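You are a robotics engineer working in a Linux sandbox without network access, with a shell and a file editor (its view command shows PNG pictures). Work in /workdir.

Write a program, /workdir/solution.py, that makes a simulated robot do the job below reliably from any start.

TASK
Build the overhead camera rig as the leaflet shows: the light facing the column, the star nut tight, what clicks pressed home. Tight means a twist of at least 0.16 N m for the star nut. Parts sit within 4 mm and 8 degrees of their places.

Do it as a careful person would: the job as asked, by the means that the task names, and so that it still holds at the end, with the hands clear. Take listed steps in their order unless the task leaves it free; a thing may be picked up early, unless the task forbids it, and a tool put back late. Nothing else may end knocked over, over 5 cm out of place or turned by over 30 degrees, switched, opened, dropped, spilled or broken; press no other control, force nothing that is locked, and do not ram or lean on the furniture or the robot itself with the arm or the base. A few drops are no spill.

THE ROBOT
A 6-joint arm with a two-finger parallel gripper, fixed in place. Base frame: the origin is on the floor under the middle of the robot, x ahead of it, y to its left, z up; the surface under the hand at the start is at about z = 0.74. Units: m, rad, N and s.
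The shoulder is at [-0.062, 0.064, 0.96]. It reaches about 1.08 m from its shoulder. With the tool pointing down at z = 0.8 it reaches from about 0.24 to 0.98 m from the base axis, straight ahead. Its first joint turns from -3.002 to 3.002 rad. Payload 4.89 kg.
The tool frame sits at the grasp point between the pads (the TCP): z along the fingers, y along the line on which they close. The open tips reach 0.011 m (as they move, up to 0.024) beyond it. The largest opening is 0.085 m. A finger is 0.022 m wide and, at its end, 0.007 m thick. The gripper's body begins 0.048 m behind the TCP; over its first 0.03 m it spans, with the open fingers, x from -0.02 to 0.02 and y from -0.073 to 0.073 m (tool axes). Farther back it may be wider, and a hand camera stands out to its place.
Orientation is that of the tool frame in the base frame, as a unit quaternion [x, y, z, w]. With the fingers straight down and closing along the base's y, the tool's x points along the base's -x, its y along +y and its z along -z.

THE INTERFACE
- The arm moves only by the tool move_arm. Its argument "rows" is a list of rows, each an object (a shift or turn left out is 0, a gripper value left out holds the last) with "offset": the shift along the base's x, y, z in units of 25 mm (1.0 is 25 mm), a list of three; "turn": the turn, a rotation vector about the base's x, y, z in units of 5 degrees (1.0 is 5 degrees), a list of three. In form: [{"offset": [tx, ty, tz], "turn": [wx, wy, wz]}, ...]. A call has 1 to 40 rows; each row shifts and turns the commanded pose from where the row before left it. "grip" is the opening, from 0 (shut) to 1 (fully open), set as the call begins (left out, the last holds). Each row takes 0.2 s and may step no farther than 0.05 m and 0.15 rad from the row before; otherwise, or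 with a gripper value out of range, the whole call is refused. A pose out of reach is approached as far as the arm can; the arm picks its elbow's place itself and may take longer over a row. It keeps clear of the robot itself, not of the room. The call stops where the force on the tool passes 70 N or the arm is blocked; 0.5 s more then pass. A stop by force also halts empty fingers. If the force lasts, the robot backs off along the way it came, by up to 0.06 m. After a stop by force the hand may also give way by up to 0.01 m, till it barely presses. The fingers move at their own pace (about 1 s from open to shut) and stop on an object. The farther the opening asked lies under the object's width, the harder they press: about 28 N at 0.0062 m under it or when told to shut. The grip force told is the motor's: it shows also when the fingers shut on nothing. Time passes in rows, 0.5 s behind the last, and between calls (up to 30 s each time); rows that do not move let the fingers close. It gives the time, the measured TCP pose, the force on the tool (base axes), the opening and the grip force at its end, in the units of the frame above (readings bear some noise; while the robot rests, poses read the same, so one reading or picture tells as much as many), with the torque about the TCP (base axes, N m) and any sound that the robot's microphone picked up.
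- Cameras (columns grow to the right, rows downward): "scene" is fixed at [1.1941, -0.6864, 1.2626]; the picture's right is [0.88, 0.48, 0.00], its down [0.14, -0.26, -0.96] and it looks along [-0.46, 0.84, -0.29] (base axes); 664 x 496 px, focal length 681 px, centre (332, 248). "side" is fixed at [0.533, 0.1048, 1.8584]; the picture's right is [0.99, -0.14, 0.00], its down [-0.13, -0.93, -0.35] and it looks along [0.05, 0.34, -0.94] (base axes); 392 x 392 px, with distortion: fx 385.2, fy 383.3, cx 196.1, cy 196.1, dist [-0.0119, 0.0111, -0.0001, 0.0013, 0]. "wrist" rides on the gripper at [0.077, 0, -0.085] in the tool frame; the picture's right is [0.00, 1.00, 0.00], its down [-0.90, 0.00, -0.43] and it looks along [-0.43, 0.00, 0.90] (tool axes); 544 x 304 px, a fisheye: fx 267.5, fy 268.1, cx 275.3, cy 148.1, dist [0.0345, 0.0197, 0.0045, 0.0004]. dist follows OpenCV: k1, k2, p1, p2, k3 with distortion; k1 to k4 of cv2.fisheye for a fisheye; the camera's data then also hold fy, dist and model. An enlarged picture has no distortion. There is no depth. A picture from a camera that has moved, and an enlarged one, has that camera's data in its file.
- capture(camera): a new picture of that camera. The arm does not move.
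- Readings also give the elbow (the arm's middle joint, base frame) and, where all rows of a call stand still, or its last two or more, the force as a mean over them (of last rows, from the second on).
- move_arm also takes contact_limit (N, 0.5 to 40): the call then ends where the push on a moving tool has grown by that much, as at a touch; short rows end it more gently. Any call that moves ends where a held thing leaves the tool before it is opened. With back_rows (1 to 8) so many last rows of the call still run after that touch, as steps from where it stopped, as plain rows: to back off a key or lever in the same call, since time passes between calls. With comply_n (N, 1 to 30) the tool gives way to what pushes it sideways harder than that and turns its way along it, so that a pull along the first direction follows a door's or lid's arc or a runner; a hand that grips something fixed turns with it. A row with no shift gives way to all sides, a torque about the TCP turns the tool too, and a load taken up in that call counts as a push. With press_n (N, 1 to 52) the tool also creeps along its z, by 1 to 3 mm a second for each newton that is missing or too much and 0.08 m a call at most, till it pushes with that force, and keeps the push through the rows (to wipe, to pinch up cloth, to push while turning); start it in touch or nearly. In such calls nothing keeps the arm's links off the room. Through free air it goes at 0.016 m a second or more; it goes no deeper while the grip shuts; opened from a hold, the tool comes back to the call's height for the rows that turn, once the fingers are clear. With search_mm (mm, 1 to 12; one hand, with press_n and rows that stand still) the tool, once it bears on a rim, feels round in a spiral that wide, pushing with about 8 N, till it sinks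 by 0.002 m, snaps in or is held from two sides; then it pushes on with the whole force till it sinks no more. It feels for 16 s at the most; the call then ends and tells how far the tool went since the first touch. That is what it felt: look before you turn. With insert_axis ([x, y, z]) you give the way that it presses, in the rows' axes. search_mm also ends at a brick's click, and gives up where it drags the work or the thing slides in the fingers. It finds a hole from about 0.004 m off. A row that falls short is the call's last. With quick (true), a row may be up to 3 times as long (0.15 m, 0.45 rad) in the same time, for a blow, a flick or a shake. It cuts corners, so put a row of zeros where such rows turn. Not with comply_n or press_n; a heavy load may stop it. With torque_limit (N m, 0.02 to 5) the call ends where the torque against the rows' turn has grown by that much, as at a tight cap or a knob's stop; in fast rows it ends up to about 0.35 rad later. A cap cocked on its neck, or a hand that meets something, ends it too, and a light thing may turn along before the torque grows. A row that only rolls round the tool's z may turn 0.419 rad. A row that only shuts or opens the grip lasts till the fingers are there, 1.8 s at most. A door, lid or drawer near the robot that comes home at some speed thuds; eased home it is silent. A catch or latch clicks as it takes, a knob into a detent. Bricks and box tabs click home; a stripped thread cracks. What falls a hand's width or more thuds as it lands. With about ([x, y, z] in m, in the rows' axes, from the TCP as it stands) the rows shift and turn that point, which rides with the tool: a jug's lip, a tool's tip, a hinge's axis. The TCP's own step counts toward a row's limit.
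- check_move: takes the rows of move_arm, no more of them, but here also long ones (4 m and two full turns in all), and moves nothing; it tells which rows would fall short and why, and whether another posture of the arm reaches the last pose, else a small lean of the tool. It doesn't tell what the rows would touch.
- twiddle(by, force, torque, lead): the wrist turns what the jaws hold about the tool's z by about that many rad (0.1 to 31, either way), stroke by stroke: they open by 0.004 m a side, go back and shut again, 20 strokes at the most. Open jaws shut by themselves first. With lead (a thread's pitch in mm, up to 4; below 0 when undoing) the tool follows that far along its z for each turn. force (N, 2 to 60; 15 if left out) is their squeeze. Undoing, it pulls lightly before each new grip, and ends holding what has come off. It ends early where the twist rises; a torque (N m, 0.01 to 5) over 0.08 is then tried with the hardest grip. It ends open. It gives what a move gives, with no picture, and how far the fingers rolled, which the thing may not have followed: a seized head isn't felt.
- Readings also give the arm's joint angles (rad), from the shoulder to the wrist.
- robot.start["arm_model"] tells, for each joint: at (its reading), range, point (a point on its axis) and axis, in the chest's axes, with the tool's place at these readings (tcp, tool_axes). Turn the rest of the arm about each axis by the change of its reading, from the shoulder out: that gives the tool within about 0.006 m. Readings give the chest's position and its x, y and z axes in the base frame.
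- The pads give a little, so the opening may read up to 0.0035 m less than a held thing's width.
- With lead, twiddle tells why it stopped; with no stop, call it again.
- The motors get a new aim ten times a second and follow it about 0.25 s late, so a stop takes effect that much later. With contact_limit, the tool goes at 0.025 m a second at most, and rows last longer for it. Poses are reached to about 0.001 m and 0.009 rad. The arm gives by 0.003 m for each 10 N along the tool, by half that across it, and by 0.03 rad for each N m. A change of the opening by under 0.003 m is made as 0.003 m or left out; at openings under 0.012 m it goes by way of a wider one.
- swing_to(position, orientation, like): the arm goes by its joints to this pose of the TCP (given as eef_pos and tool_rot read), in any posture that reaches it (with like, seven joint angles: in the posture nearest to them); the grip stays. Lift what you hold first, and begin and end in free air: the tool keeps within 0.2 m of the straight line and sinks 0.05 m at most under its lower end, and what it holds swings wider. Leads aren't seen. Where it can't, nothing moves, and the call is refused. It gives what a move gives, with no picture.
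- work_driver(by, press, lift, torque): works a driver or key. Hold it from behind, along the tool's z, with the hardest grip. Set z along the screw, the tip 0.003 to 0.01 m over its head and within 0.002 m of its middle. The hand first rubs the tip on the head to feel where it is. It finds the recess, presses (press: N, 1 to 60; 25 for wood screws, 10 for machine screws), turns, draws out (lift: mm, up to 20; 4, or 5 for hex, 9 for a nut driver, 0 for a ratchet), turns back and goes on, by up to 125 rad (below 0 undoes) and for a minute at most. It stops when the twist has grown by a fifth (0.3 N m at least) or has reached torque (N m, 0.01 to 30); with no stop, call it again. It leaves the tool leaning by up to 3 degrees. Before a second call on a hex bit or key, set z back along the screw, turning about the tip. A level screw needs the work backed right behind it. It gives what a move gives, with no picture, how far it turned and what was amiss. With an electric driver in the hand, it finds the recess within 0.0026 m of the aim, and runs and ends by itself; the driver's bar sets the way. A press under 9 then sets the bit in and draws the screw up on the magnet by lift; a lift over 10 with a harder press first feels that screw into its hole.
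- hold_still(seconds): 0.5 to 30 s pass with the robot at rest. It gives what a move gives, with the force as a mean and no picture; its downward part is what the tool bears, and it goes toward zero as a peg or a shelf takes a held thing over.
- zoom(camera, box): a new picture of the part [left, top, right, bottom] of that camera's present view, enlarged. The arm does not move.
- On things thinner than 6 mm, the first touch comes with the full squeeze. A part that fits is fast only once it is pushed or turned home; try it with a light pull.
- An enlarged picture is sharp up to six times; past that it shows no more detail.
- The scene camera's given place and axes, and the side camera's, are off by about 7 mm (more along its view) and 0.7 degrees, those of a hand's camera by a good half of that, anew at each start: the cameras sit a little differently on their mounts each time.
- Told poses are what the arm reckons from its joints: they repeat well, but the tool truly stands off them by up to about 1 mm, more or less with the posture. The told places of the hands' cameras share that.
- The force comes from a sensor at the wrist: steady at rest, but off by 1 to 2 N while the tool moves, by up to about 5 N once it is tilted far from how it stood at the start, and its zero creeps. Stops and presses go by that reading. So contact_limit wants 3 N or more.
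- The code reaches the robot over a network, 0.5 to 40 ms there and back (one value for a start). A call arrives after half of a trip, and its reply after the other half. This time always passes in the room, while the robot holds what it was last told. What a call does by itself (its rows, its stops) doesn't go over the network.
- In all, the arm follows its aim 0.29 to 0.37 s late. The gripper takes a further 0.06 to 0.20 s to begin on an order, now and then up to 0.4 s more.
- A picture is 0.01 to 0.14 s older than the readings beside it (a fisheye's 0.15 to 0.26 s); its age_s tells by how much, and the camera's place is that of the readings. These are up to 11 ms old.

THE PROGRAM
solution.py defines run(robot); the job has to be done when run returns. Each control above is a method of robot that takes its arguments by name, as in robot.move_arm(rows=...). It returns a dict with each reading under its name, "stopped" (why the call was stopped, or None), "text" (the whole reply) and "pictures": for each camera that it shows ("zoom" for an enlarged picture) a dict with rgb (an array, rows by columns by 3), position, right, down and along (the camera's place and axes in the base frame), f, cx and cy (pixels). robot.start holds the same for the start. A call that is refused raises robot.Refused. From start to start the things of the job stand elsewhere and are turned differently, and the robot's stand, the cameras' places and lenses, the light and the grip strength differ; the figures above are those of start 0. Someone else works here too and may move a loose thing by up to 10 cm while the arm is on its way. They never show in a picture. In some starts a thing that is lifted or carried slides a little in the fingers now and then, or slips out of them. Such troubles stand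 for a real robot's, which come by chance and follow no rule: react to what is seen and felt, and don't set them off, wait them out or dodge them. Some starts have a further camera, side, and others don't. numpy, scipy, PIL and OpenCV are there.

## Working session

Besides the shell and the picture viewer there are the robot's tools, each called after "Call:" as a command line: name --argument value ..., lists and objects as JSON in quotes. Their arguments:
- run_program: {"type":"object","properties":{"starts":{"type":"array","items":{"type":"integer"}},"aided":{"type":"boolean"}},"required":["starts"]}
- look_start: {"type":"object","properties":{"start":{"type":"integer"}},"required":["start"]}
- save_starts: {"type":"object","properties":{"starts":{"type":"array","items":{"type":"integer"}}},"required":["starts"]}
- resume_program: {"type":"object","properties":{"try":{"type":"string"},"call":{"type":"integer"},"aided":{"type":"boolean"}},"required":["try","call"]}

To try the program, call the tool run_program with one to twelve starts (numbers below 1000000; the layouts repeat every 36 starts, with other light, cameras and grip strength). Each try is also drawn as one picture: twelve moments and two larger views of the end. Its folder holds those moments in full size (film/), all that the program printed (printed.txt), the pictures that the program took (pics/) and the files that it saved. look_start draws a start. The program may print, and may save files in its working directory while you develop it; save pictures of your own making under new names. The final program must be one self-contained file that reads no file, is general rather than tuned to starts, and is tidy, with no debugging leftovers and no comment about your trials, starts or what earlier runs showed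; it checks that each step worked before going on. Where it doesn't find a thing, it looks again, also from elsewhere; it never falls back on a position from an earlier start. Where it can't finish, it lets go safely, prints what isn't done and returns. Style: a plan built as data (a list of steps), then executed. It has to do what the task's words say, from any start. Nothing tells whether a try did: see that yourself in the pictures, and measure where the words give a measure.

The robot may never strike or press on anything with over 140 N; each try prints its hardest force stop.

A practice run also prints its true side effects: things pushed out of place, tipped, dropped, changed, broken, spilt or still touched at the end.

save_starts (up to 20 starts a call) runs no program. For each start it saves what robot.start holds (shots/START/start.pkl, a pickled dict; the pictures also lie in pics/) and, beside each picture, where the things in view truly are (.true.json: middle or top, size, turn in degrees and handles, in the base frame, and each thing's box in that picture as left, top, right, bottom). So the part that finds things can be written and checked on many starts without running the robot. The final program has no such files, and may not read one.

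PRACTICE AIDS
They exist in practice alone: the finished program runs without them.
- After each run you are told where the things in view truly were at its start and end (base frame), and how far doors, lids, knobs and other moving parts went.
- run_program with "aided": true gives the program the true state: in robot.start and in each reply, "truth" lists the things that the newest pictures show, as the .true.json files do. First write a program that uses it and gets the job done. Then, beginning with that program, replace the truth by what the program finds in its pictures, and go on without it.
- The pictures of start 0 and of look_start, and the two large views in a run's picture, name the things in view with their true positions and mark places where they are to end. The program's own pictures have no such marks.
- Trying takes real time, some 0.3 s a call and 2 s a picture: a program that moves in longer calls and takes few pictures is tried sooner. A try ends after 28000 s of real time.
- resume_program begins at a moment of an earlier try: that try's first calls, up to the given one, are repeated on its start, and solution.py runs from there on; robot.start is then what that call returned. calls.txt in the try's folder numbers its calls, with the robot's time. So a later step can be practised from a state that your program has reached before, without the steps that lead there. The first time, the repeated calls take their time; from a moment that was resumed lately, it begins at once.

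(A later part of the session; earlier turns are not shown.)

```bash
cd /workdir; cat dev/head.py dev/a_geo.py dev/b_arm.py dev/c_shape.py dev/d_parts.py
```

```text
"""Builds the overhead camera rig: finds each part with the hand camera, seats it, and checks that it sits."""
import re
from collections import namedtuple
from copy import copy
from functools import cache, cached_property
from itertools import product

import cv2
import numpy as np
from scipy.spatial.transform import Rotation


# ---------------------------------------------------------------- geometry

MM = 0.001
X, Y, Z = np.eye(3)


def unit(v):
    v = np.asarray(v, float)
    return v / (np.linalg.norm(v, axis=-1, keepdims=True) + 1e-12)


def pose(rot=None, at=(0, 0, 0)):
    """4x4 transform(s) from rotation matrices and positions."""
    rot, at = np.eye(3) if rot is None else np.asarray(rot), np.asarray(at, float)
    T = np.zeros(np.broadcast_shapes(rot.shape[:-2], at.shape[:-1]) + (4, 4))
    T[..., :3, :3], T[..., :3, 3], T[..., 3, 3] = rot, at, 1
    return T


def spin(axis, angle):
    """Rotation matrix (or matrices) about an axis."""
    vec = np.asarray(angle, float)[..., None] * np.asarray(axis, float)
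    size = np.linalg.norm(vec, axis=-1)[..., None, None]
    cross = np.cross(np.eye(3), vec[..., None, :])
    return np.eye(3) + np.sinc(size / np.pi) * cross + np.sinc(size / 2 / np.pi) ** 2 / 2 * cross @ cross


def turned(axis, degrees):
    return pose(spin(axis, np.radians(degrees)))


def shifted(T, offset):
    T = np.array(T)
    T[..., :3, 3] += offset
    return T


def inv(T):
    rot = np.swapaxes(T[..., :3, :3], -1, -2)
    return pose(rot, -np.einsum('...ij,...j->...i', rot, T[..., :3, 3]))


def carry(T, points):
    """Points (n, 3) through one transform, or through a stack of them."""
    return points @ np.swapaxes(T[..., :3, :3], -1, -2) + T[..., None, :3, 3]


def rotvec(rot):
    return Rotation.from_matrix(rot).as_rotvec()


def nudged(T, step):
    """T moved by a small step (shift, turn) given in its own axes."""
    return T @ pose(Rotation.from_rotvec(step[3:]).as_matrix(), step[:3])


def apart(A, B):
    """Distance and angle between two poses."""
    return np.linalg.norm(A[:3, 3] - B[:3, 3]), np.linalg.norm(rotvec(A[:3, :3] @ B[:3, :3].T))


def steps_between(poses):
    """The shifts and turns that lead from each pose to the next."""
    return np.diff(poses[:, :3, 3], axis=0), rotvec(poses[1:, :3, :3] @ poses[:-1, :3, :3].transpose(0, 2, 1))


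def frame(z, x_hint):
    """Rotation with the given z axis and its x axis as near the hint as it can be."""
    z = unit(z)
    x = unit(x_hint - z * np.sum(z * x_hint, axis=-1, keepdims=True))
    return np.stack(np.broadcast_arrays(x, np.cross(z, x), z), axis=-1)


def grid(xs, ys, zs):
    return np.stack(np.meshgrid(xs, ys, zs), axis=-1).reshape(-1, 3)


def ramp(values, low, high):
    return np.clip((values - low) / (high - low), 0, 1)


def angle_between(a, b):
    return np.arccos(np.clip(np.sum(unit(a) * unit(b), axis=-1), -1, 1))

# ---------------------------------------------------------------- the arm

UPPER_ARM, FOREARM, WRIST_SIDE, WRIST_STEP, HAND_LENGTH = 0.425, 0.392, 0.134, 0.100, 0.242
TOOL_AT_ZERO = np.array([[-1., 0, 0], [0, 0, 1], [0, 1, 0]])
FULL_OPENING = 0.085
MAST_SIDE = -1.82  # past this angle of the first joint the upright arm meets the mast on its stand


def tip_reach(opening):
    """How far the finger tips stand beyond the TCP at an opening."""
    return 0.024 - 0.05715 + np.sqrt(0.05715 ** 2 - np.maximum(np.asarray(opening) / 2 - 0.0062, 0) ** 2)


def finger_balls(opening):
    """The fingers and their links as balls (x, y, z, radius) in the tool frame."""
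    half, tip = opening / 2 / MM, tip_reach(opening) / MM
    balls = [(x, half + 3.5, tip - z, 3.5) for x in (-8, 0, 8) for z in (3, 9, 16, 24, 32)]
    balls += [(x, half + 9.5, tip - z, 4.5) for x in (-3.5, 3.5) for z in (10, 17, 25, 33)]
    balls += [(x, half + y, tip - z, 8) for x in (-7, 7) for y, z in ((9, 44), (25, 51))]
    knee, hip = np.array([half + 25, tip - 51]), np.array([55 + half * 0.28, -65 - half * 0.55])
    balls += [(x, *(knee + (hip - knee) * t), 9) for x in (-10, 10) for t in (0.35, 0.7, 1)]
    balls += [(x, 13 + (half - 4) * t, -78 + (tip + 34) * t, 8) for x in (-11, 11) for t in (0.4, 0.7)]
    balls = np.array(balls) * MM
    return np.vstack([balls, balls * (1, -1, 1, 1)])


HAND_BALLS = MM * np.array(
    [(0, y, -66, 17) for y in (-14, 0, 14)] + [(0, y, -87, 22) for y in (-40, -20, 0, 20, 40)]
    + [(0, 0, z, 41) for z in range(-125, -200, -20)] + [(0, 0, z, 52) for z in range(-210, -280, -20)]
    + [(-42, 0, z, 20) for z in (-98, -112)] + [(83, 0, -102, 23), (58, 0, -117, 12)])
OUTER_BALLS = HAND_BALLS[[3, 7, 8, 10, 16, 17, 18]]  # those that may fold onto the forearm


class Arm:
    """Closed-form kinematics of the six joints."""

    def __init__(self, start):
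        model = start['arm_model']
        self.base = np.add(start['chest position'], model['point'][0])
        self.low, self.high = np.delete(model['range'], 2, axis=0).T

    def links(self, q):
        """Tool pose, and the elbow, the two wrist points and the sideways axis."""
        q = np.asarray(q)
        heading, bend = spin(Z, q[..., 0]), q[..., 1] + q[..., 2]
        ahead, side = heading[..., 0], heading[..., 1]
        elbow = self.base + UPPER_ARM * (np.sin(q[..., 1:2]) * ahead + np.cos(q[..., 1:2]) * Z)
        wrist = elbow + FOREARM * (np.sin(bend)[..., None] * ahead + np.cos(bend)[..., None] * Z)
        pitched = heading @ spin(Y, bend - q[..., 3])
        centre = wrist + WRIST_SIDE * side + WRIST_STEP * pitched[..., 0]
        rot = pitched @ spin(X, -q[..., 4]) @ spin(Y, q[..., 5]) @ TOOL_AT_ZERO
        return pose(rot, centre + HAND_LENGTH * rot[..., 2]), elbow, wrist, centre, side

    def tool(self, q):
        return self.links(q)[0]

    def joints(self, T):
        """Joint angles for tool poses, with the elbow up and the wrist on the side on which it starts; NaN out of reach."""
        w = T[..., :3, 3] - HAND_LENGTH * T[..., :3, 2] - self.base
        radius = np.hypot(w[..., 0], w[..., 1])
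        with np.errstate(invalid='ignore'):
            q0 = np.arctan2(w[..., 1], w[..., 0]) - np.arcsin(WRIST_SIDE / radius)
            M = spin(Z, -np.nan_to_num(q0)) @ T[..., :3, :3] @ TOOL_AT_ZERO.T
            q4 = np.arccos(np.clip(M[..., 1, 1], -1, 1))
            pitch = np.arctan2(-M[..., 0, 1], -M[..., 2, 1])
            q5 = np.arctan2(-M[..., 1, 0], M[..., 1, 2])
            out = np.sqrt(radius ** 2 - WRIST_SIDE ** 2) - WRIST_STEP * np.cos(pitch)
            up = w[..., 2] + WRIST_STEP * np.sin(pitch)
            q2 = np.arccos((out ** 2 + up ** 2 - UPPER_ARM ** 2 - FOREARM ** 2) / (2 * UPPER_ARM * FOREARM))
            q1 = np.arctan2(out, up) - np.arctan2(FOREARM * np.sin(q2), UPPER_ARM + FOREARM * np.cos(q2))
            q3 = (q1 + q2 - pitch - self.low[3] + 0.1) % (2 * np.pi) + self.low[3] - 0.1
        return np.stack([q0, q1, q2, q3, q4, q5], axis=-1)

    def slack(self, q):
        """How far a posture is from joint ends, singular postures and the robot's body (rad); negative if it cannot be used."""
        ends = np.minimum(q - self.low, self.high - q).min(axis=-1) - 0.03
        straight = np.minimum(q[..., 2] - 0.25, np.sin(q[..., 4]) - 0.25)
        body = np.minimum(q[..., 0] - MAST_SIDE + 0.08 * ramp(q[..., 1], 0.1, 0.4), 2.7 - q[..., 2])
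        return np.nan_to_num(np.min([ends, straight, body], axis=0), nan=-1)

    def forearm_gap(self, q, points):
        """How far points (..., n, 3) keep from the forearm in each posture."""
        _, elbow, wrist, _, _ = self.links(q)
        along, offsets = (wrist - elbow)[..., None, :], points - elbow[..., None, :]
        share = np.clip((offsets * along).sum(axis=-1) / FOREARM ** 2, 0, 1)
        return np.linalg.norm(offsets - share[..., None] * along, axis=-1) - (0.07 - 0.012 * share)

    def gap(self, q, world):
        """How far the arm and the hand's body keep from the world, and the hand from the forearm, less a margin."""
        T, elbow, wrist, centre, side = self.links(q)
        corner = wrist + WRIST_SIDE * side
        chain = [(elbow + (wrist - elbow) * t, 0.078 - 0.01 * t) for t in np.linspace(0, 1, 9)]
        chain += [(wrist + side * s, 0.066) for s in (-0.035, 0.035, 0.07)] + [(wrist + side * 0.1, 0.06)]
        chain += [(corner + (centre - corner) * t, 0.055) for t in (-0.3, 0.1, 0.45, 0.75)]
        centres = np.concatenate([np.stack([c for c, _ in chain], axis=-2), carry(T, HAND_BALLS[:, :3])], axis=-2)
        gaps = world.distance(centres, 0.12) - np.r_[[r for _, r in chain], HAND_BALLS[:, 3]]
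        own = self.forearm_gap(q, carry(T, OUTER_BALLS[:, :3])) - OUTER_BALLS[:, 3]
        return np.minimum(gaps.min(axis=-1) - 4 * MM, own.min(axis=-1) - 16 * MM)
# ---------------------------------------------------------------- shapes

class Solids:
    """Boxes and upright cylinders, each with its own pose, for distances and lines of sight."""

    def __init__(self, poses=(), halves=(), rounds=()):
        self.poses, self.halves = np.reshape(poses, (-1, 4, 4)), np.reshape(halves, (-1, 3))
        self.rounds = np.asarray(rounds, bool)

    @staticmethod
    def box(low, high):
        low, high = np.asarray(low, float), np.asarray(high, float)
        return Solids(pose(None, (low + high) / 2), (high - low) / 2, [False])

    def __add__(self, other):
        return Solids(*(np.concatenate([getattr(self, k), getattr(other, k)]) for k in ('poses', 'halves', 'rounds')))

    def at(self, T):
        return Solids(T @ self.poses, self.halves, self.rounds)

    def grown(self, margin):
        return Solids(self.poses, self.halves + margin, self.rounds)

    def distance(self, points, most=0.1):
        """Signed distance of points (..., 3) to the nearest solid, capped at `most`."""
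        flat = points.reshape(-1, 3)
        nearest = np.full(len(flat), most)
        low, high = flat.min(axis=0, initial=np.inf) - most, flat.max(axis=0, initial=-np.inf) + most
        for T, half, is_round in zip(self.poses, self.halves, self.rounds):
            span = np.abs(T[:3, :3]) @ half
            if (T[:3, 3] - span > high).any() or (T[:3, 3] + span < low).any():
                continue
            x, y, z = np.abs(T[:3, :3].T @ flat.T - (T[:3, 3] @ T[:3, :3])[:, None])
            a, c = (np.hypot(x, y) if is_round else x) - half[0], z - half[2]
            b = np.full_like(a, -1) if is_round else y - half[1]
            outside = np.sqrt(np.maximum(a, 0) ** 2 + np.maximum(b, 0) ** 2 + np.maximum(c, 0) ** 2)
            np.minimum(nearest, outside + np.minimum(np.maximum(np.maximum(a, b), c), 0), out=nearest)
        return nearest.reshape(points.shape[:-1])

    def between(self, point, radius, eyes):
        """The solids that may stand between a ball and any of the eyes."""
        if not len(self.poses):
            return self
        sights = np.linspace(point, eyes, 20).reshape(-1, 3)
        outside = np.maximum(np.abs(carry(inv(self.poses), sights)) - self.halves[:, None], 0)
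        near = np.linalg.norm(outside, axis=-1).min(axis=1) < radius
        return Solids(self.poses[near], self.halves[near], self.rounds[near])

    def hide(self, points, eye):
        """Which points (n, 3) are hidden from the eye."""
        if not len(self.poses) or not len(points):
            return np.zeros(len(points), bool)
        back = inv(self.poses)
        start = carry(back, points)
        ray = carry(back, eye[None]) - start
        ray[np.abs(ray) < 1e-9] = 1e-9
        a, b = (-self.halves[:, None] - start) / ray, (self.halves[:, None] - start) / ray
        enter, leave = np.minimum(a, b).max(axis=-1), np.maximum(a, b).min(axis=-1)
        if self.rounds.any():
            s, r = start[self.rounds, :, :2], ray[self.rounds, :, :2]
            rr = (r * r).sum(axis=-1)
            middle = -(s * r).sum(axis=-1) / rr
            square = middle ** 2 - ((s * s).sum(axis=-1) - self.halves[self.rounds, :1] ** 2) / rr
            chord = np.where(square > 0, np.sqrt(np.abs(square)), -1)
            enter[self.rounds] = np.maximum(enter[self.rounds], middle - chord)
            leave[self.rounds] = np.minimum(leave[self.rounds], middle + chord)
        return (np.maximum(enter, 0) < np.minimum(leave, 1)).any(axis=0)


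def oblong(length, width, radius=0):
    """Outline of a rectangle, as a function of how far it is drawn in."""
    corners = np.array([(1, 1), (-1, 1), (-1, -1), (1, -1)])
    if not radius:
        return lambda inset: corners * (np.array([length, width]) / 2 - inset)
    a = np.radians(np.arange(4)[:, None] * 90 + np.linspace(0, 90, 5)).ravel()
    centres = np.repeat(corners * (np.array([length, width]) / 2 - radius), 5, axis=0)
    return lambda inset: centres + max(radius - inset, 0.01) * np.c_[np.cos(a), np.sin(a)]


def disc(diameter, lobe=0):
    """Outline of a circle or, with lobes, of a six-pointed star knob."""
    a = np.linspace(0, 2 * np.pi, 72 if lobe else 40, endpoint=False)
    return lambda inset: (diameter / 2 - inset + lobe * (np.cos(6 * a) - 1))[:, None] * np.c_[np.cos(a), np.sin(a)]


def oval(length, width):
    return lambda inset: disc(width)(inset) * (length / width, 1)


def rail(length, inner, outer, degrees):
    """Outline of a bar that lies beside the middle, turned about it; only its inner face is drawn in."""
    half, rot = length / 2, spin(Z, np.radians(degrees))[:2, :2]
    return lambda inset: np.array([(half, outer), (-half, outer), (-half, inner + inset), (half, inner + inset)]) @ rot.T


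def straight(bottom, top, bevel_bottom=0, bevel_top=0):
    """Profile [(inset, z)] of a straight piece with bevelled ends."""
    return ([(bevel_bottom, bottom)] if bevel_bottom else []) + [(0, bottom + abs(bevel_bottom))] \
        + [(0, top - abs(bevel_top))] + ([(bevel_top, top)] if bevel_top else [])


def rounded(bottom, top, radius):
    """Profile of a piece with rounded ends."""
    arc = [(radius * (1 - np.sin(a)), radius * (1 - np.cos(a))) for a in np.linspace(0, np.pi / 2, 5)]
    return [(i, bottom + z) for i, z in arc] + [(i, top - z) for i, z in arc[::-1]]


def sweep(outline, profile, at):
    """An outline drawn along a profile, both in mm: its rings of corners and the normals of its faces."""
    rings = MM * np.array([np.c_[outline(inset) + at, np.full(len(outline(0)), z)] for inset, z in profile])
    along = np.roll(rings, -1, axis=1) - rings
    return rings, unit(np.cross(along[:-1] + along[1:], rings[1:] - rings[:-1]))


def ring_edges(rings, below, above, lift, bright=0):
    """Edges as rows of: both ends, both faces' normals, a step into free air, the bright side if known."""
    fields = np.broadcast_arrays(rings, np.roll(rings, -1, axis=1), below, above, lift, bright)
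    return np.stack(fields, axis=2).reshape(-1, 6, 3)


class Piece:
    """A solid piece of one colour."""
    gap = Solids()

    def __init__(self, colour, outline, profile, at=(0, 0)):
        self.colour = colour
        rings, faces = sweep(outline, profile, at)
        self.rings = rings
        cap = np.broadcast_to(Z, faces[:1].shape)
        below, above, beside = np.concatenate([-cap, faces]), np.concatenate([faces, cap]), np.roll(faces, 1, axis=1)
        upright = np.stack([rings[:-1], rings[1:], beside, faces, unit(beside + faces) * MM, 0 * faces], axis=2)
        self.edges = np.concatenate([ring_edges(rings, below, above, unit(below + above) * MM), upright.reshape(-1, 6, 3)])
        low, high = rings.min(axis=(0, 1)), rings.max(axis=(0, 1))
        radii = np.linalg.norm(outline(0), axis=1) * MM
        is_round = len(radii) > 20
        half = np.r_[[radii.max()] * 2, (high - low)[2] / 2] if is_round else (high - low) / 2
        self.solid = Solids(pose(None, (low + high) / 2), half, [is_round])
        self.core = Solids(self.solid.poses, half - 0.2 * MM - is_round * np.ptp(radii) * (X + Y), [is_round])
        cut = max(inset for inset, _ in profile) * MM
        self.core.halves -= 0.45 * cut * np.array([1, 1, 0.3])

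    def triangles(self):
        """The surface as triangles (n, 3, 3) that turn anticlockwise seen from outside."""
        ends = self.rings[[0, -1]].mean(axis=1, keepdims=True) + 0 * self.rings[:1]
        here = np.concatenate([ends[:1], self.rings, ends[1:]])
        onward = np.roll(here, -1, axis=1)
        halves = [(here[:-1], onward[:-1], onward[1:]), (here[:-1], onward[1:], here[1:])]
        return np.concatenate([np.stack(corners, axis=2).reshape(-1, 3, 3) for corners in halves])


class Mouth:
    """The rim of a hole that opens upward (way = 1) or downward (way = -1) at height z."""
    colour = None

    def __init__(self, outline, z, bevel=0, at=(0, 0), way=1):
        profile = [(0, z - way * (bevel + 1)), (0, z - way * bevel)] + ([(-bevel, z)] if bevel else [])
        rings, faces = sweep(outline, profile, at)
        faces = np.concatenate([-way * faces, np.broadcast_to(way * Z, faces[:1].shape)])
        self.edges = ring_edges(rings[1:], faces[:-1], faces[1:], Z * ((z + way) * MM - rings[1:, :, 2:]))
        self.gap = Solids(pose(None, rings[-1].mean(axis=0)), np.ptp(rings[-1], axis=0) / 2 + Z * MM, [len(rings[0]) > 20])


class Line:
    """A bright line drawn on a face, between the two points of a profile."""
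    colour, gap = None, Solids()

    def __init__(self, outline, profile, at=(0, 0)):
        rings, faces = sweep(outline, profile, at)
        self.edges = ring_edges(rings, faces, faces, faces * MM, unit(rings[::-1] - rings))
# ---------------------------------------------------------------- the parts

COLOURS = BLACK, SLATE, METAL, WHITE, RED, BLUE, YELLOW, PINE, TEAK = range(1, 10)
UPRIGHT, INVERTED = np.eye(3), spin(X, np.pi)
ON_FRONT, ON_BACK, ON_SIDE = spin(Y, -np.pi / 2), spin(Y, np.pi / 2), spin(X, np.pi / 2)


def sphere_points(count):
    z = 1 - (2 * np.arange(count) + 1) / count
    turn = np.arange(count) * np.pi * (3 - np.sqrt(5))
    return np.c_[np.sqrt(1 - z * z) * np.cos(turn), np.sqrt(1 - z * z) * np.sin(turn), z]


def spread(weights, count):
    """Indices of `count` items, picked evenly by weight."""
    total = np.cumsum(weights)
    return np.searchsorted(total, (np.arange(count) + 0.5) / count * total[-1])


class Part:
    """A thing's shape in its own frame, z up as assembled.

    turns: how many equal turns about z leave it the same; rests: the ways it can lie;
    holds: (middle in mm, closing axis, width in mm) of the places where the pads may take it, the best first;
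    spares: more of them, good enough to move it but not to seat it;
    reversible: it looks the same either way up; squashed: for a soft part, its shape with the pads pressing along x.
    """
    DIRECTIONS = sphere_points(400)
    SKETCH_EDGES, SKETCH_SKIN = 48, 24

    def __init__(self, name, pieces, turns=1, rests=(UPRIGHT,), holds=(), spares=(), spacing=1.5,
                 reversible=False, squashed=None):
        self.name, self.turns, self.rests, self.holds, self.spares = name, turns, rests, holds, spares
        self.reversible, self.squashed = reversible, squashed
        self.symmetries = pose(spin(Z, np.arange(turns) * 2 * np.pi / turns))
        bodies = [piece for piece in pieces if piece.colour]
        self.solids = sum((piece.solid for piece in bodies), Solids())
        self.core = sum((piece.core for piece in bodies), Solids())
        self.corners = np.concatenate([piece.rings.reshape(-1, 3) for piece in bodies])
        self.centre = (self.corners.min(axis=0) + self.corners.max(axis=0)) / 2
        self.radius = np.linalg.norm(self.corners - self.centre, axis=1).max()
        self._sample_edges(np.concatenate([piece.edges for piece in pieces]), spacing * MM)
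        self._sample_skin(bodies, sum((piece.gap for piece in pieces), Solids()))
        self.hull = np.concatenate([self.skin[::6], self.corners[::1 + len(self.corners) // 100]])
        self.sketched = np.zeros(len(self.DIRECTIONS), bool)
        self.sketch_points = np.zeros((len(self.DIRECTIONS), 2 * self.SKETCH_EDGES + self.SKETCH_SKIN, 3), np.float32)
        self.sketch_colours = np.zeros((len(self.DIRECTIONS), self.SKETCH_SKIN), int)

    def _sample_edges(self, edges, spacing):
        lengths = np.linalg.norm(edges[:, 1] - edges[:, 0], axis=1)
        total = np.cumsum(lengths)
        along = np.arange(spacing / 2, total[-1], spacing)
        which = np.searchsorted(total, along)
        start, end, self.left, self.right, self.lift, self.bright = edges[which].transpose(1, 0, 2)
        self.tangents = unit(end - start)
        self.points = end - self.tangents * (total[which] - along)[:, None]
        self.creased = ((self.left * self.right).sum(axis=1) < 0.87) | self.bright.any(axis=1)

    def _sample_skin(self, bodies, gaps):
        meshes = [piece.triangles() for piece in bodies]
        colours = np.repeat([piece.colour for piece in bodies], [len(mesh) for mesh in meshes])
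        mesh = np.concatenate(meshes)
        areas = np.cross(mesh[:, 1] - mesh[:, 0], mesh[:, 2] - mesh[:, 0])
        which = spread(np.linalg.norm(areas, axis=1), 600)
        points = np.einsum('ni,nij->nj', np.random.default_rng(0).dirichlet([1, 1, 1], len(which)), mesh[which])
        normals = unit(areas[which])
        bare = (self.core.distance(points + normals * MM) > 0) & (gaps.distance(points) > 0)
        self.skin, self.normals, self.colours = points[bare], normals[bare], colours[which][bare]

    def seen_edges(self, eye):
        """Indices of the edge points that show from the eye, and which of them lie on the outline."""
        sight = eye - self.points
        left, right = (sight * self.left).sum(axis=1) > 0, (sight * self.right).sum(axis=1) > 0
        seen = np.flatnonzero((left != right) | (left & self.creased))
        seen = seen[~self.core.hide(self.points[seen] + self.lift[seen] / 2, eye)]
        return seen, (left != right)[seen] | self.bright[seen].any(axis=1)

    def seen_skin(self, eye):
        """Indices of the surface points that show from the eye, and how squarely they face it."""
        facing = (unit(eye - self.skin) * self.normals).sum(axis=1)
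        seen = np.flatnonzero(facing > 0.05)
        seen = seen[~self.core.hide(self.skin[seen] + self.normals[seen] * MM, eye)]
        return seen, facing[seen]

    def sketches(self, eyes):
        """For each eye: edge points, the same moved along their edges, surface points; and the latter's colours."""
        nearest = (unit(eyes - self.centre) @ self.DIRECTIONS.T).argmax(axis=1)
        for k in np.unique(nearest[~self.sketched[nearest]]):
            eye = self.centre + self.DIRECTIONS[k] * max(0.35, 2 * self.radius)
            seen, outline = self.seen_edges(eye)
            length = np.linalg.norm(np.cross(self.tangents[seen], self.DIRECTIONS[k]), axis=1)
            edges = seen[spread(length * np.where(outline, 1, 0.4), self.SKETCH_EDGES)]
            seen, facing = self.seen_skin(eye)
            skin = seen[spread(facing, self.SKETCH_SKIN)]
            self.sketch_points[k] = np.r_[self.points[edges], self.points[edges] + self.tangents[edges] * MM, self.skin[skin]]
            self.sketch_colours[k], self.sketched[k] = self.colours[skin], True
        return self.sketch_points[nearest], self.sketch_colours[nearest]

    def laid(self, rot, foot):
        """Poses with these rotations whose middle is over `foot` and whose lowest point is level with it."""
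        at = foot - rot @ self.centre
        at[..., 2] = foot[..., 2] - (rot[..., 2, :] @ self.hull.T).min(axis=-1)
        return pose(rot, at)

    def middle(self, T):
        return carry(T, self.centre[None])[..., 0, :]

    def upended(self, T):
        return T @ pose(INVERTED, self.centre - INVERTED @ self.centre)

    def righted(self, T, noted):
        """For a part that looks the same either way up, the pose in which it lies the way it was noted, or else upright."""
        return self.upended(T) if self.reversible and T[:3, 2] @ (2 * noted[:3, 2] + Z) < 0 else T

    def aligned(self, T, other):
        """Of the poses in which the part looks as at T, the one turned most like the other pose."""
        if self.turns == ROUND:
            return pose(frame(T[:3, 2], other[:3, 0]), T[:3, 3])
        equals = T @ self.symmetries
        return equals[(equals[:, :3, 0] @ other[:3, 0]).argmax()]

    def differ(self, A, B):
        """How far two poses are apart in place and in turn, the part's symmetry allowed for."""
        turn = Rotation.from_matrix(A[:3, :3].T @ B[:3, :3] @ self.symmetries[:, :3, :3]).magnitude().min()
        return np.linalg.norm(self.middle(A) - self.middle(B)), angle_between(A[:3, 2], B[:3, 2]) if self.turns == ROUND else turn


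def socket(colour, outline, hole, bottom, top, bevel, at):
    return [Piece(colour, outline, straight(bottom, top, 0, 0.5), at), Mouth(hole, top, bevel, at)]


def foam(outline):
    return [Piece(BLUE, outline, straight(0, 21.1)), Piece(BLUE, outline, [(0, 21.7), (0, 31), (7.3, 40)]),
            Mouth(disc(16.6), 0, 2, way=-1)]


ROUND, TABLE_HEIGHT, FRONT_EDGE = 24, 0.74, -0.32
TABLE = Part('table', [Piece(TEAK, oblong(970, 340), straight(-2, 0), (0, -150))], spacing=6)
COLUMN_BOARD = Part('column board', [Piece(PINE, oblong(250, 240), straight(0, 8, 0, 0.5))]
                    + socket(PINE, oblong(35, 35), oblong(25, 25), 8, 16, 0, (-50, 80))
                    + socket(PINE, oblong(35, 35), oblong(25, 25), 8, 16, 0, (50, 80)), spacing=3)
CAMERA_BOARD = Part('camera board', [Piece(PINE, oblong(240, 240), straight(0, 8, 0, 0.5))]
                    + socket(PINE, disc(44), disc(34), 8, 16, 0, (-63, 79))
                    + socket(PINE, oblong(27, 27), oblong(17, 17), 8, 16, 0, (66, 79)), spacing=3)
STAND = Part('stand', [Piece(SLATE, oblong(260, 180), straight(0, 18, 0.6, 0.6)),
                       Line(oblong(95.5, 71.5), [(-0.85, 18), (0.85, 18)], (25, 0))]
             + socket(BLACK, oblong(36.8, 36.8), oblong(22.7, 22.7), 18, 44, 2, (-95, 0))
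             + socket(BLACK, oblong(28.8, 28.8), oblong(14.7, 14.7), 18, 34, 2, (95, 55)),
             holds=[(at, axis, width) for at, width in (((-95, 0, 35), 36.8), ((95, 55, 29), 28.8)) for axis in (X, Y)],
             spacing=2)
BLACK_COLUMN = Part('black column', [Piece(BLACK, oblong(22, 22), straight(0, 95)),
                                     Piece(METAL, oblong(15, 15), straight(95, 116, 0, 2))],
                    4, (UPRIGHT, ON_SIDE), [(76 * Z, X, 22), (58 * Z, X, 22)])
SILVER_COLUMN = Part('silver column', [Piece(METAL, oblong(22, 22), straight(0, 65)), Mouth(oblong(15.7, 15.7), 0, 2, way=-1),
                                       Piece(METAL, oblong(15, 15), straight(65, 85, 0, 2)),
                                       Piece(METAL, disc(5.7), straight(85, 100, 0, 1))],
                     4, (UPRIGHT, ON_SIDE), [(48 * Z, X, 22), (34 * Z, X, 22)])
BOOM = Part('boom', [Piece(RED, oblong(32, 32), straight(0, 19.6)), Mouth(oblong(15.8, 15.8), 20),
                     Piece(RED, oblong(70, 24), straight(0, 13.6), (-51, 0)),
                     Piece(RED, oblong(72, 24), straight(0, 13.6), (52, 0)),
                     Piece(METAL, disc(10), straight(14, 54, 0, 1.2), (-66, 0)),
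                     Piece(METAL, disc(8), straight(14, 27, 0, 1.2), (57, 0)),
                     Piece(RED, disc(68), straight(0, 13.6), (120, 0)), Mouth(disc(32.4), 14, 2.5, (120, 0)),
                     Piece(RED, oblong(24, 4), straight(14, 22), (120, 25)),
                     Piece(RED, oblong(24, 4), straight(14, 22), (120, -25))],
            1, (UPRIGHT, ON_SIDE, ON_SIDE.T, INVERTED), [(10 * Z, Y, 32), ((33, 0, 7), Y, 24)],
            [((-66, 0, 40), X, 10)] + [((57, 0, 22), axis, 8) for axis in (X, unit(X + Y), unit(X - Y), Y)], spacing=2)
NUT = Part('star nut', [Piece(BLACK, disc(34, lobe=1.15), straight(7.4, 20, 0, 1.5)), Piece(BLACK, disc(18), straight(0, 7.4)),
                        Mouth(disc(6.3), 20), Mouth(disc(6), 0, 1, way=-1)],
           6, (UPRIGHT, INVERTED, spin(X, 0.8)), [(14 * Z, Y, 33), (10 * Z, Z, 20)], [(14 * Z, X, 34)], spacing=1)
WEIGHT = Part('counterweight', [Piece(METAL, disc(48), straight(0, 28, 1, 1)), Mouth(disc(10.6), 28, 2),
                                Mouth(disc(10.6), 0, 2, way=-1)],
              ROUND, (UPRIGHT, ON_SIDE), [(15 * Z, X, 47.5), (14 * Z, Z, 28)], reversible=True)
CAMERA = Part('camera', [Piece(BLACK, oblong(53.7, 43.7, 2.7), rounded(24.5, 58.5, 2.7)),
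                         Piece(BLACK, disc(31.7), straight(0, 24.5, 1.5))]
              + [Piece(BLACK, rail(44, 15.4, 20, degrees), straight(58.5, 63.5, 0, 2)) for degrees in (0, 180)]
              + [Piece(BLACK, rail(24, 21.4, 25, degrees), straight(58.5, 63.5, 0, 2)) for degrees in (90, 270)],
              2, (UPRIGHT, ON_SIDE, ON_FRONT, INVERTED), [(43 * Z, X, 54), (45 * Z, Y, 44), (31.5 * Z, Z, 60)])
BATTERY = Part('battery', [Piece(YELLOW, oblong(42, 30), straight(0, 22, 0, 1))],
               2, (UPRIGHT, ON_SIDE, ON_FRONT), [(14 * Z, Y, 30), (14 * Z, X, 42), (11 * Z, Z, 22)], spacing=1, reversible=True)
MICROPHONE = Part('microphone', [Piece(METAL, disc(22), straight(0, 40, 0.6, 0.6)),
                                 Piece(BLACK, disc(16), straight(40, 60, 0, 2)),
                                 Mouth(disc(8.3), 0, 2, way=-1), Line(disc(22), [(0, 14.4), (0, 15.2)])],
                  ROUND, (ON_SIDE, UPRIGHT, INVERTED), [(27 * Z, X, 22), (20 * Z, X, 22), (30 * Z, Z, 60)], spacing=1)
WINDSCREEN = Part('windscreen', foam(disc(36)), ROUND, (UPRIGHT, ON_SIDE, INVERTED), [(19 * Z, X, 36)], [(20 * Z, Z, 40)],
                  squashed=Part('windscreen', foam(oval(32.4, 36))))
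LIGHT = Part('light', [Piece(WHITE, oblong(20, 56, 3), rounded(45, 85, 3)), Piece(BLACK, oblong(14, 14), straight(0, 45))],
             1, (ON_FRONT, UPRIGHT, ON_SIDE, INVERTED, ON_BACK),
             [(65 * Z, X, 20), (65 * Z, Y, 56), (31 * Z, Y, 14), (31 * Z, X, 14)])
BOARDS = [COLUMN_BOARD, CAMERA_BOARD]
LOOSE = [BOOM, WINDSCREEN, BATTERY, LIGHT, CAMERA, BLACK_COLUMN, WEIGHT, MICROPHONE, NUT, SILVER_COLUMN]
```

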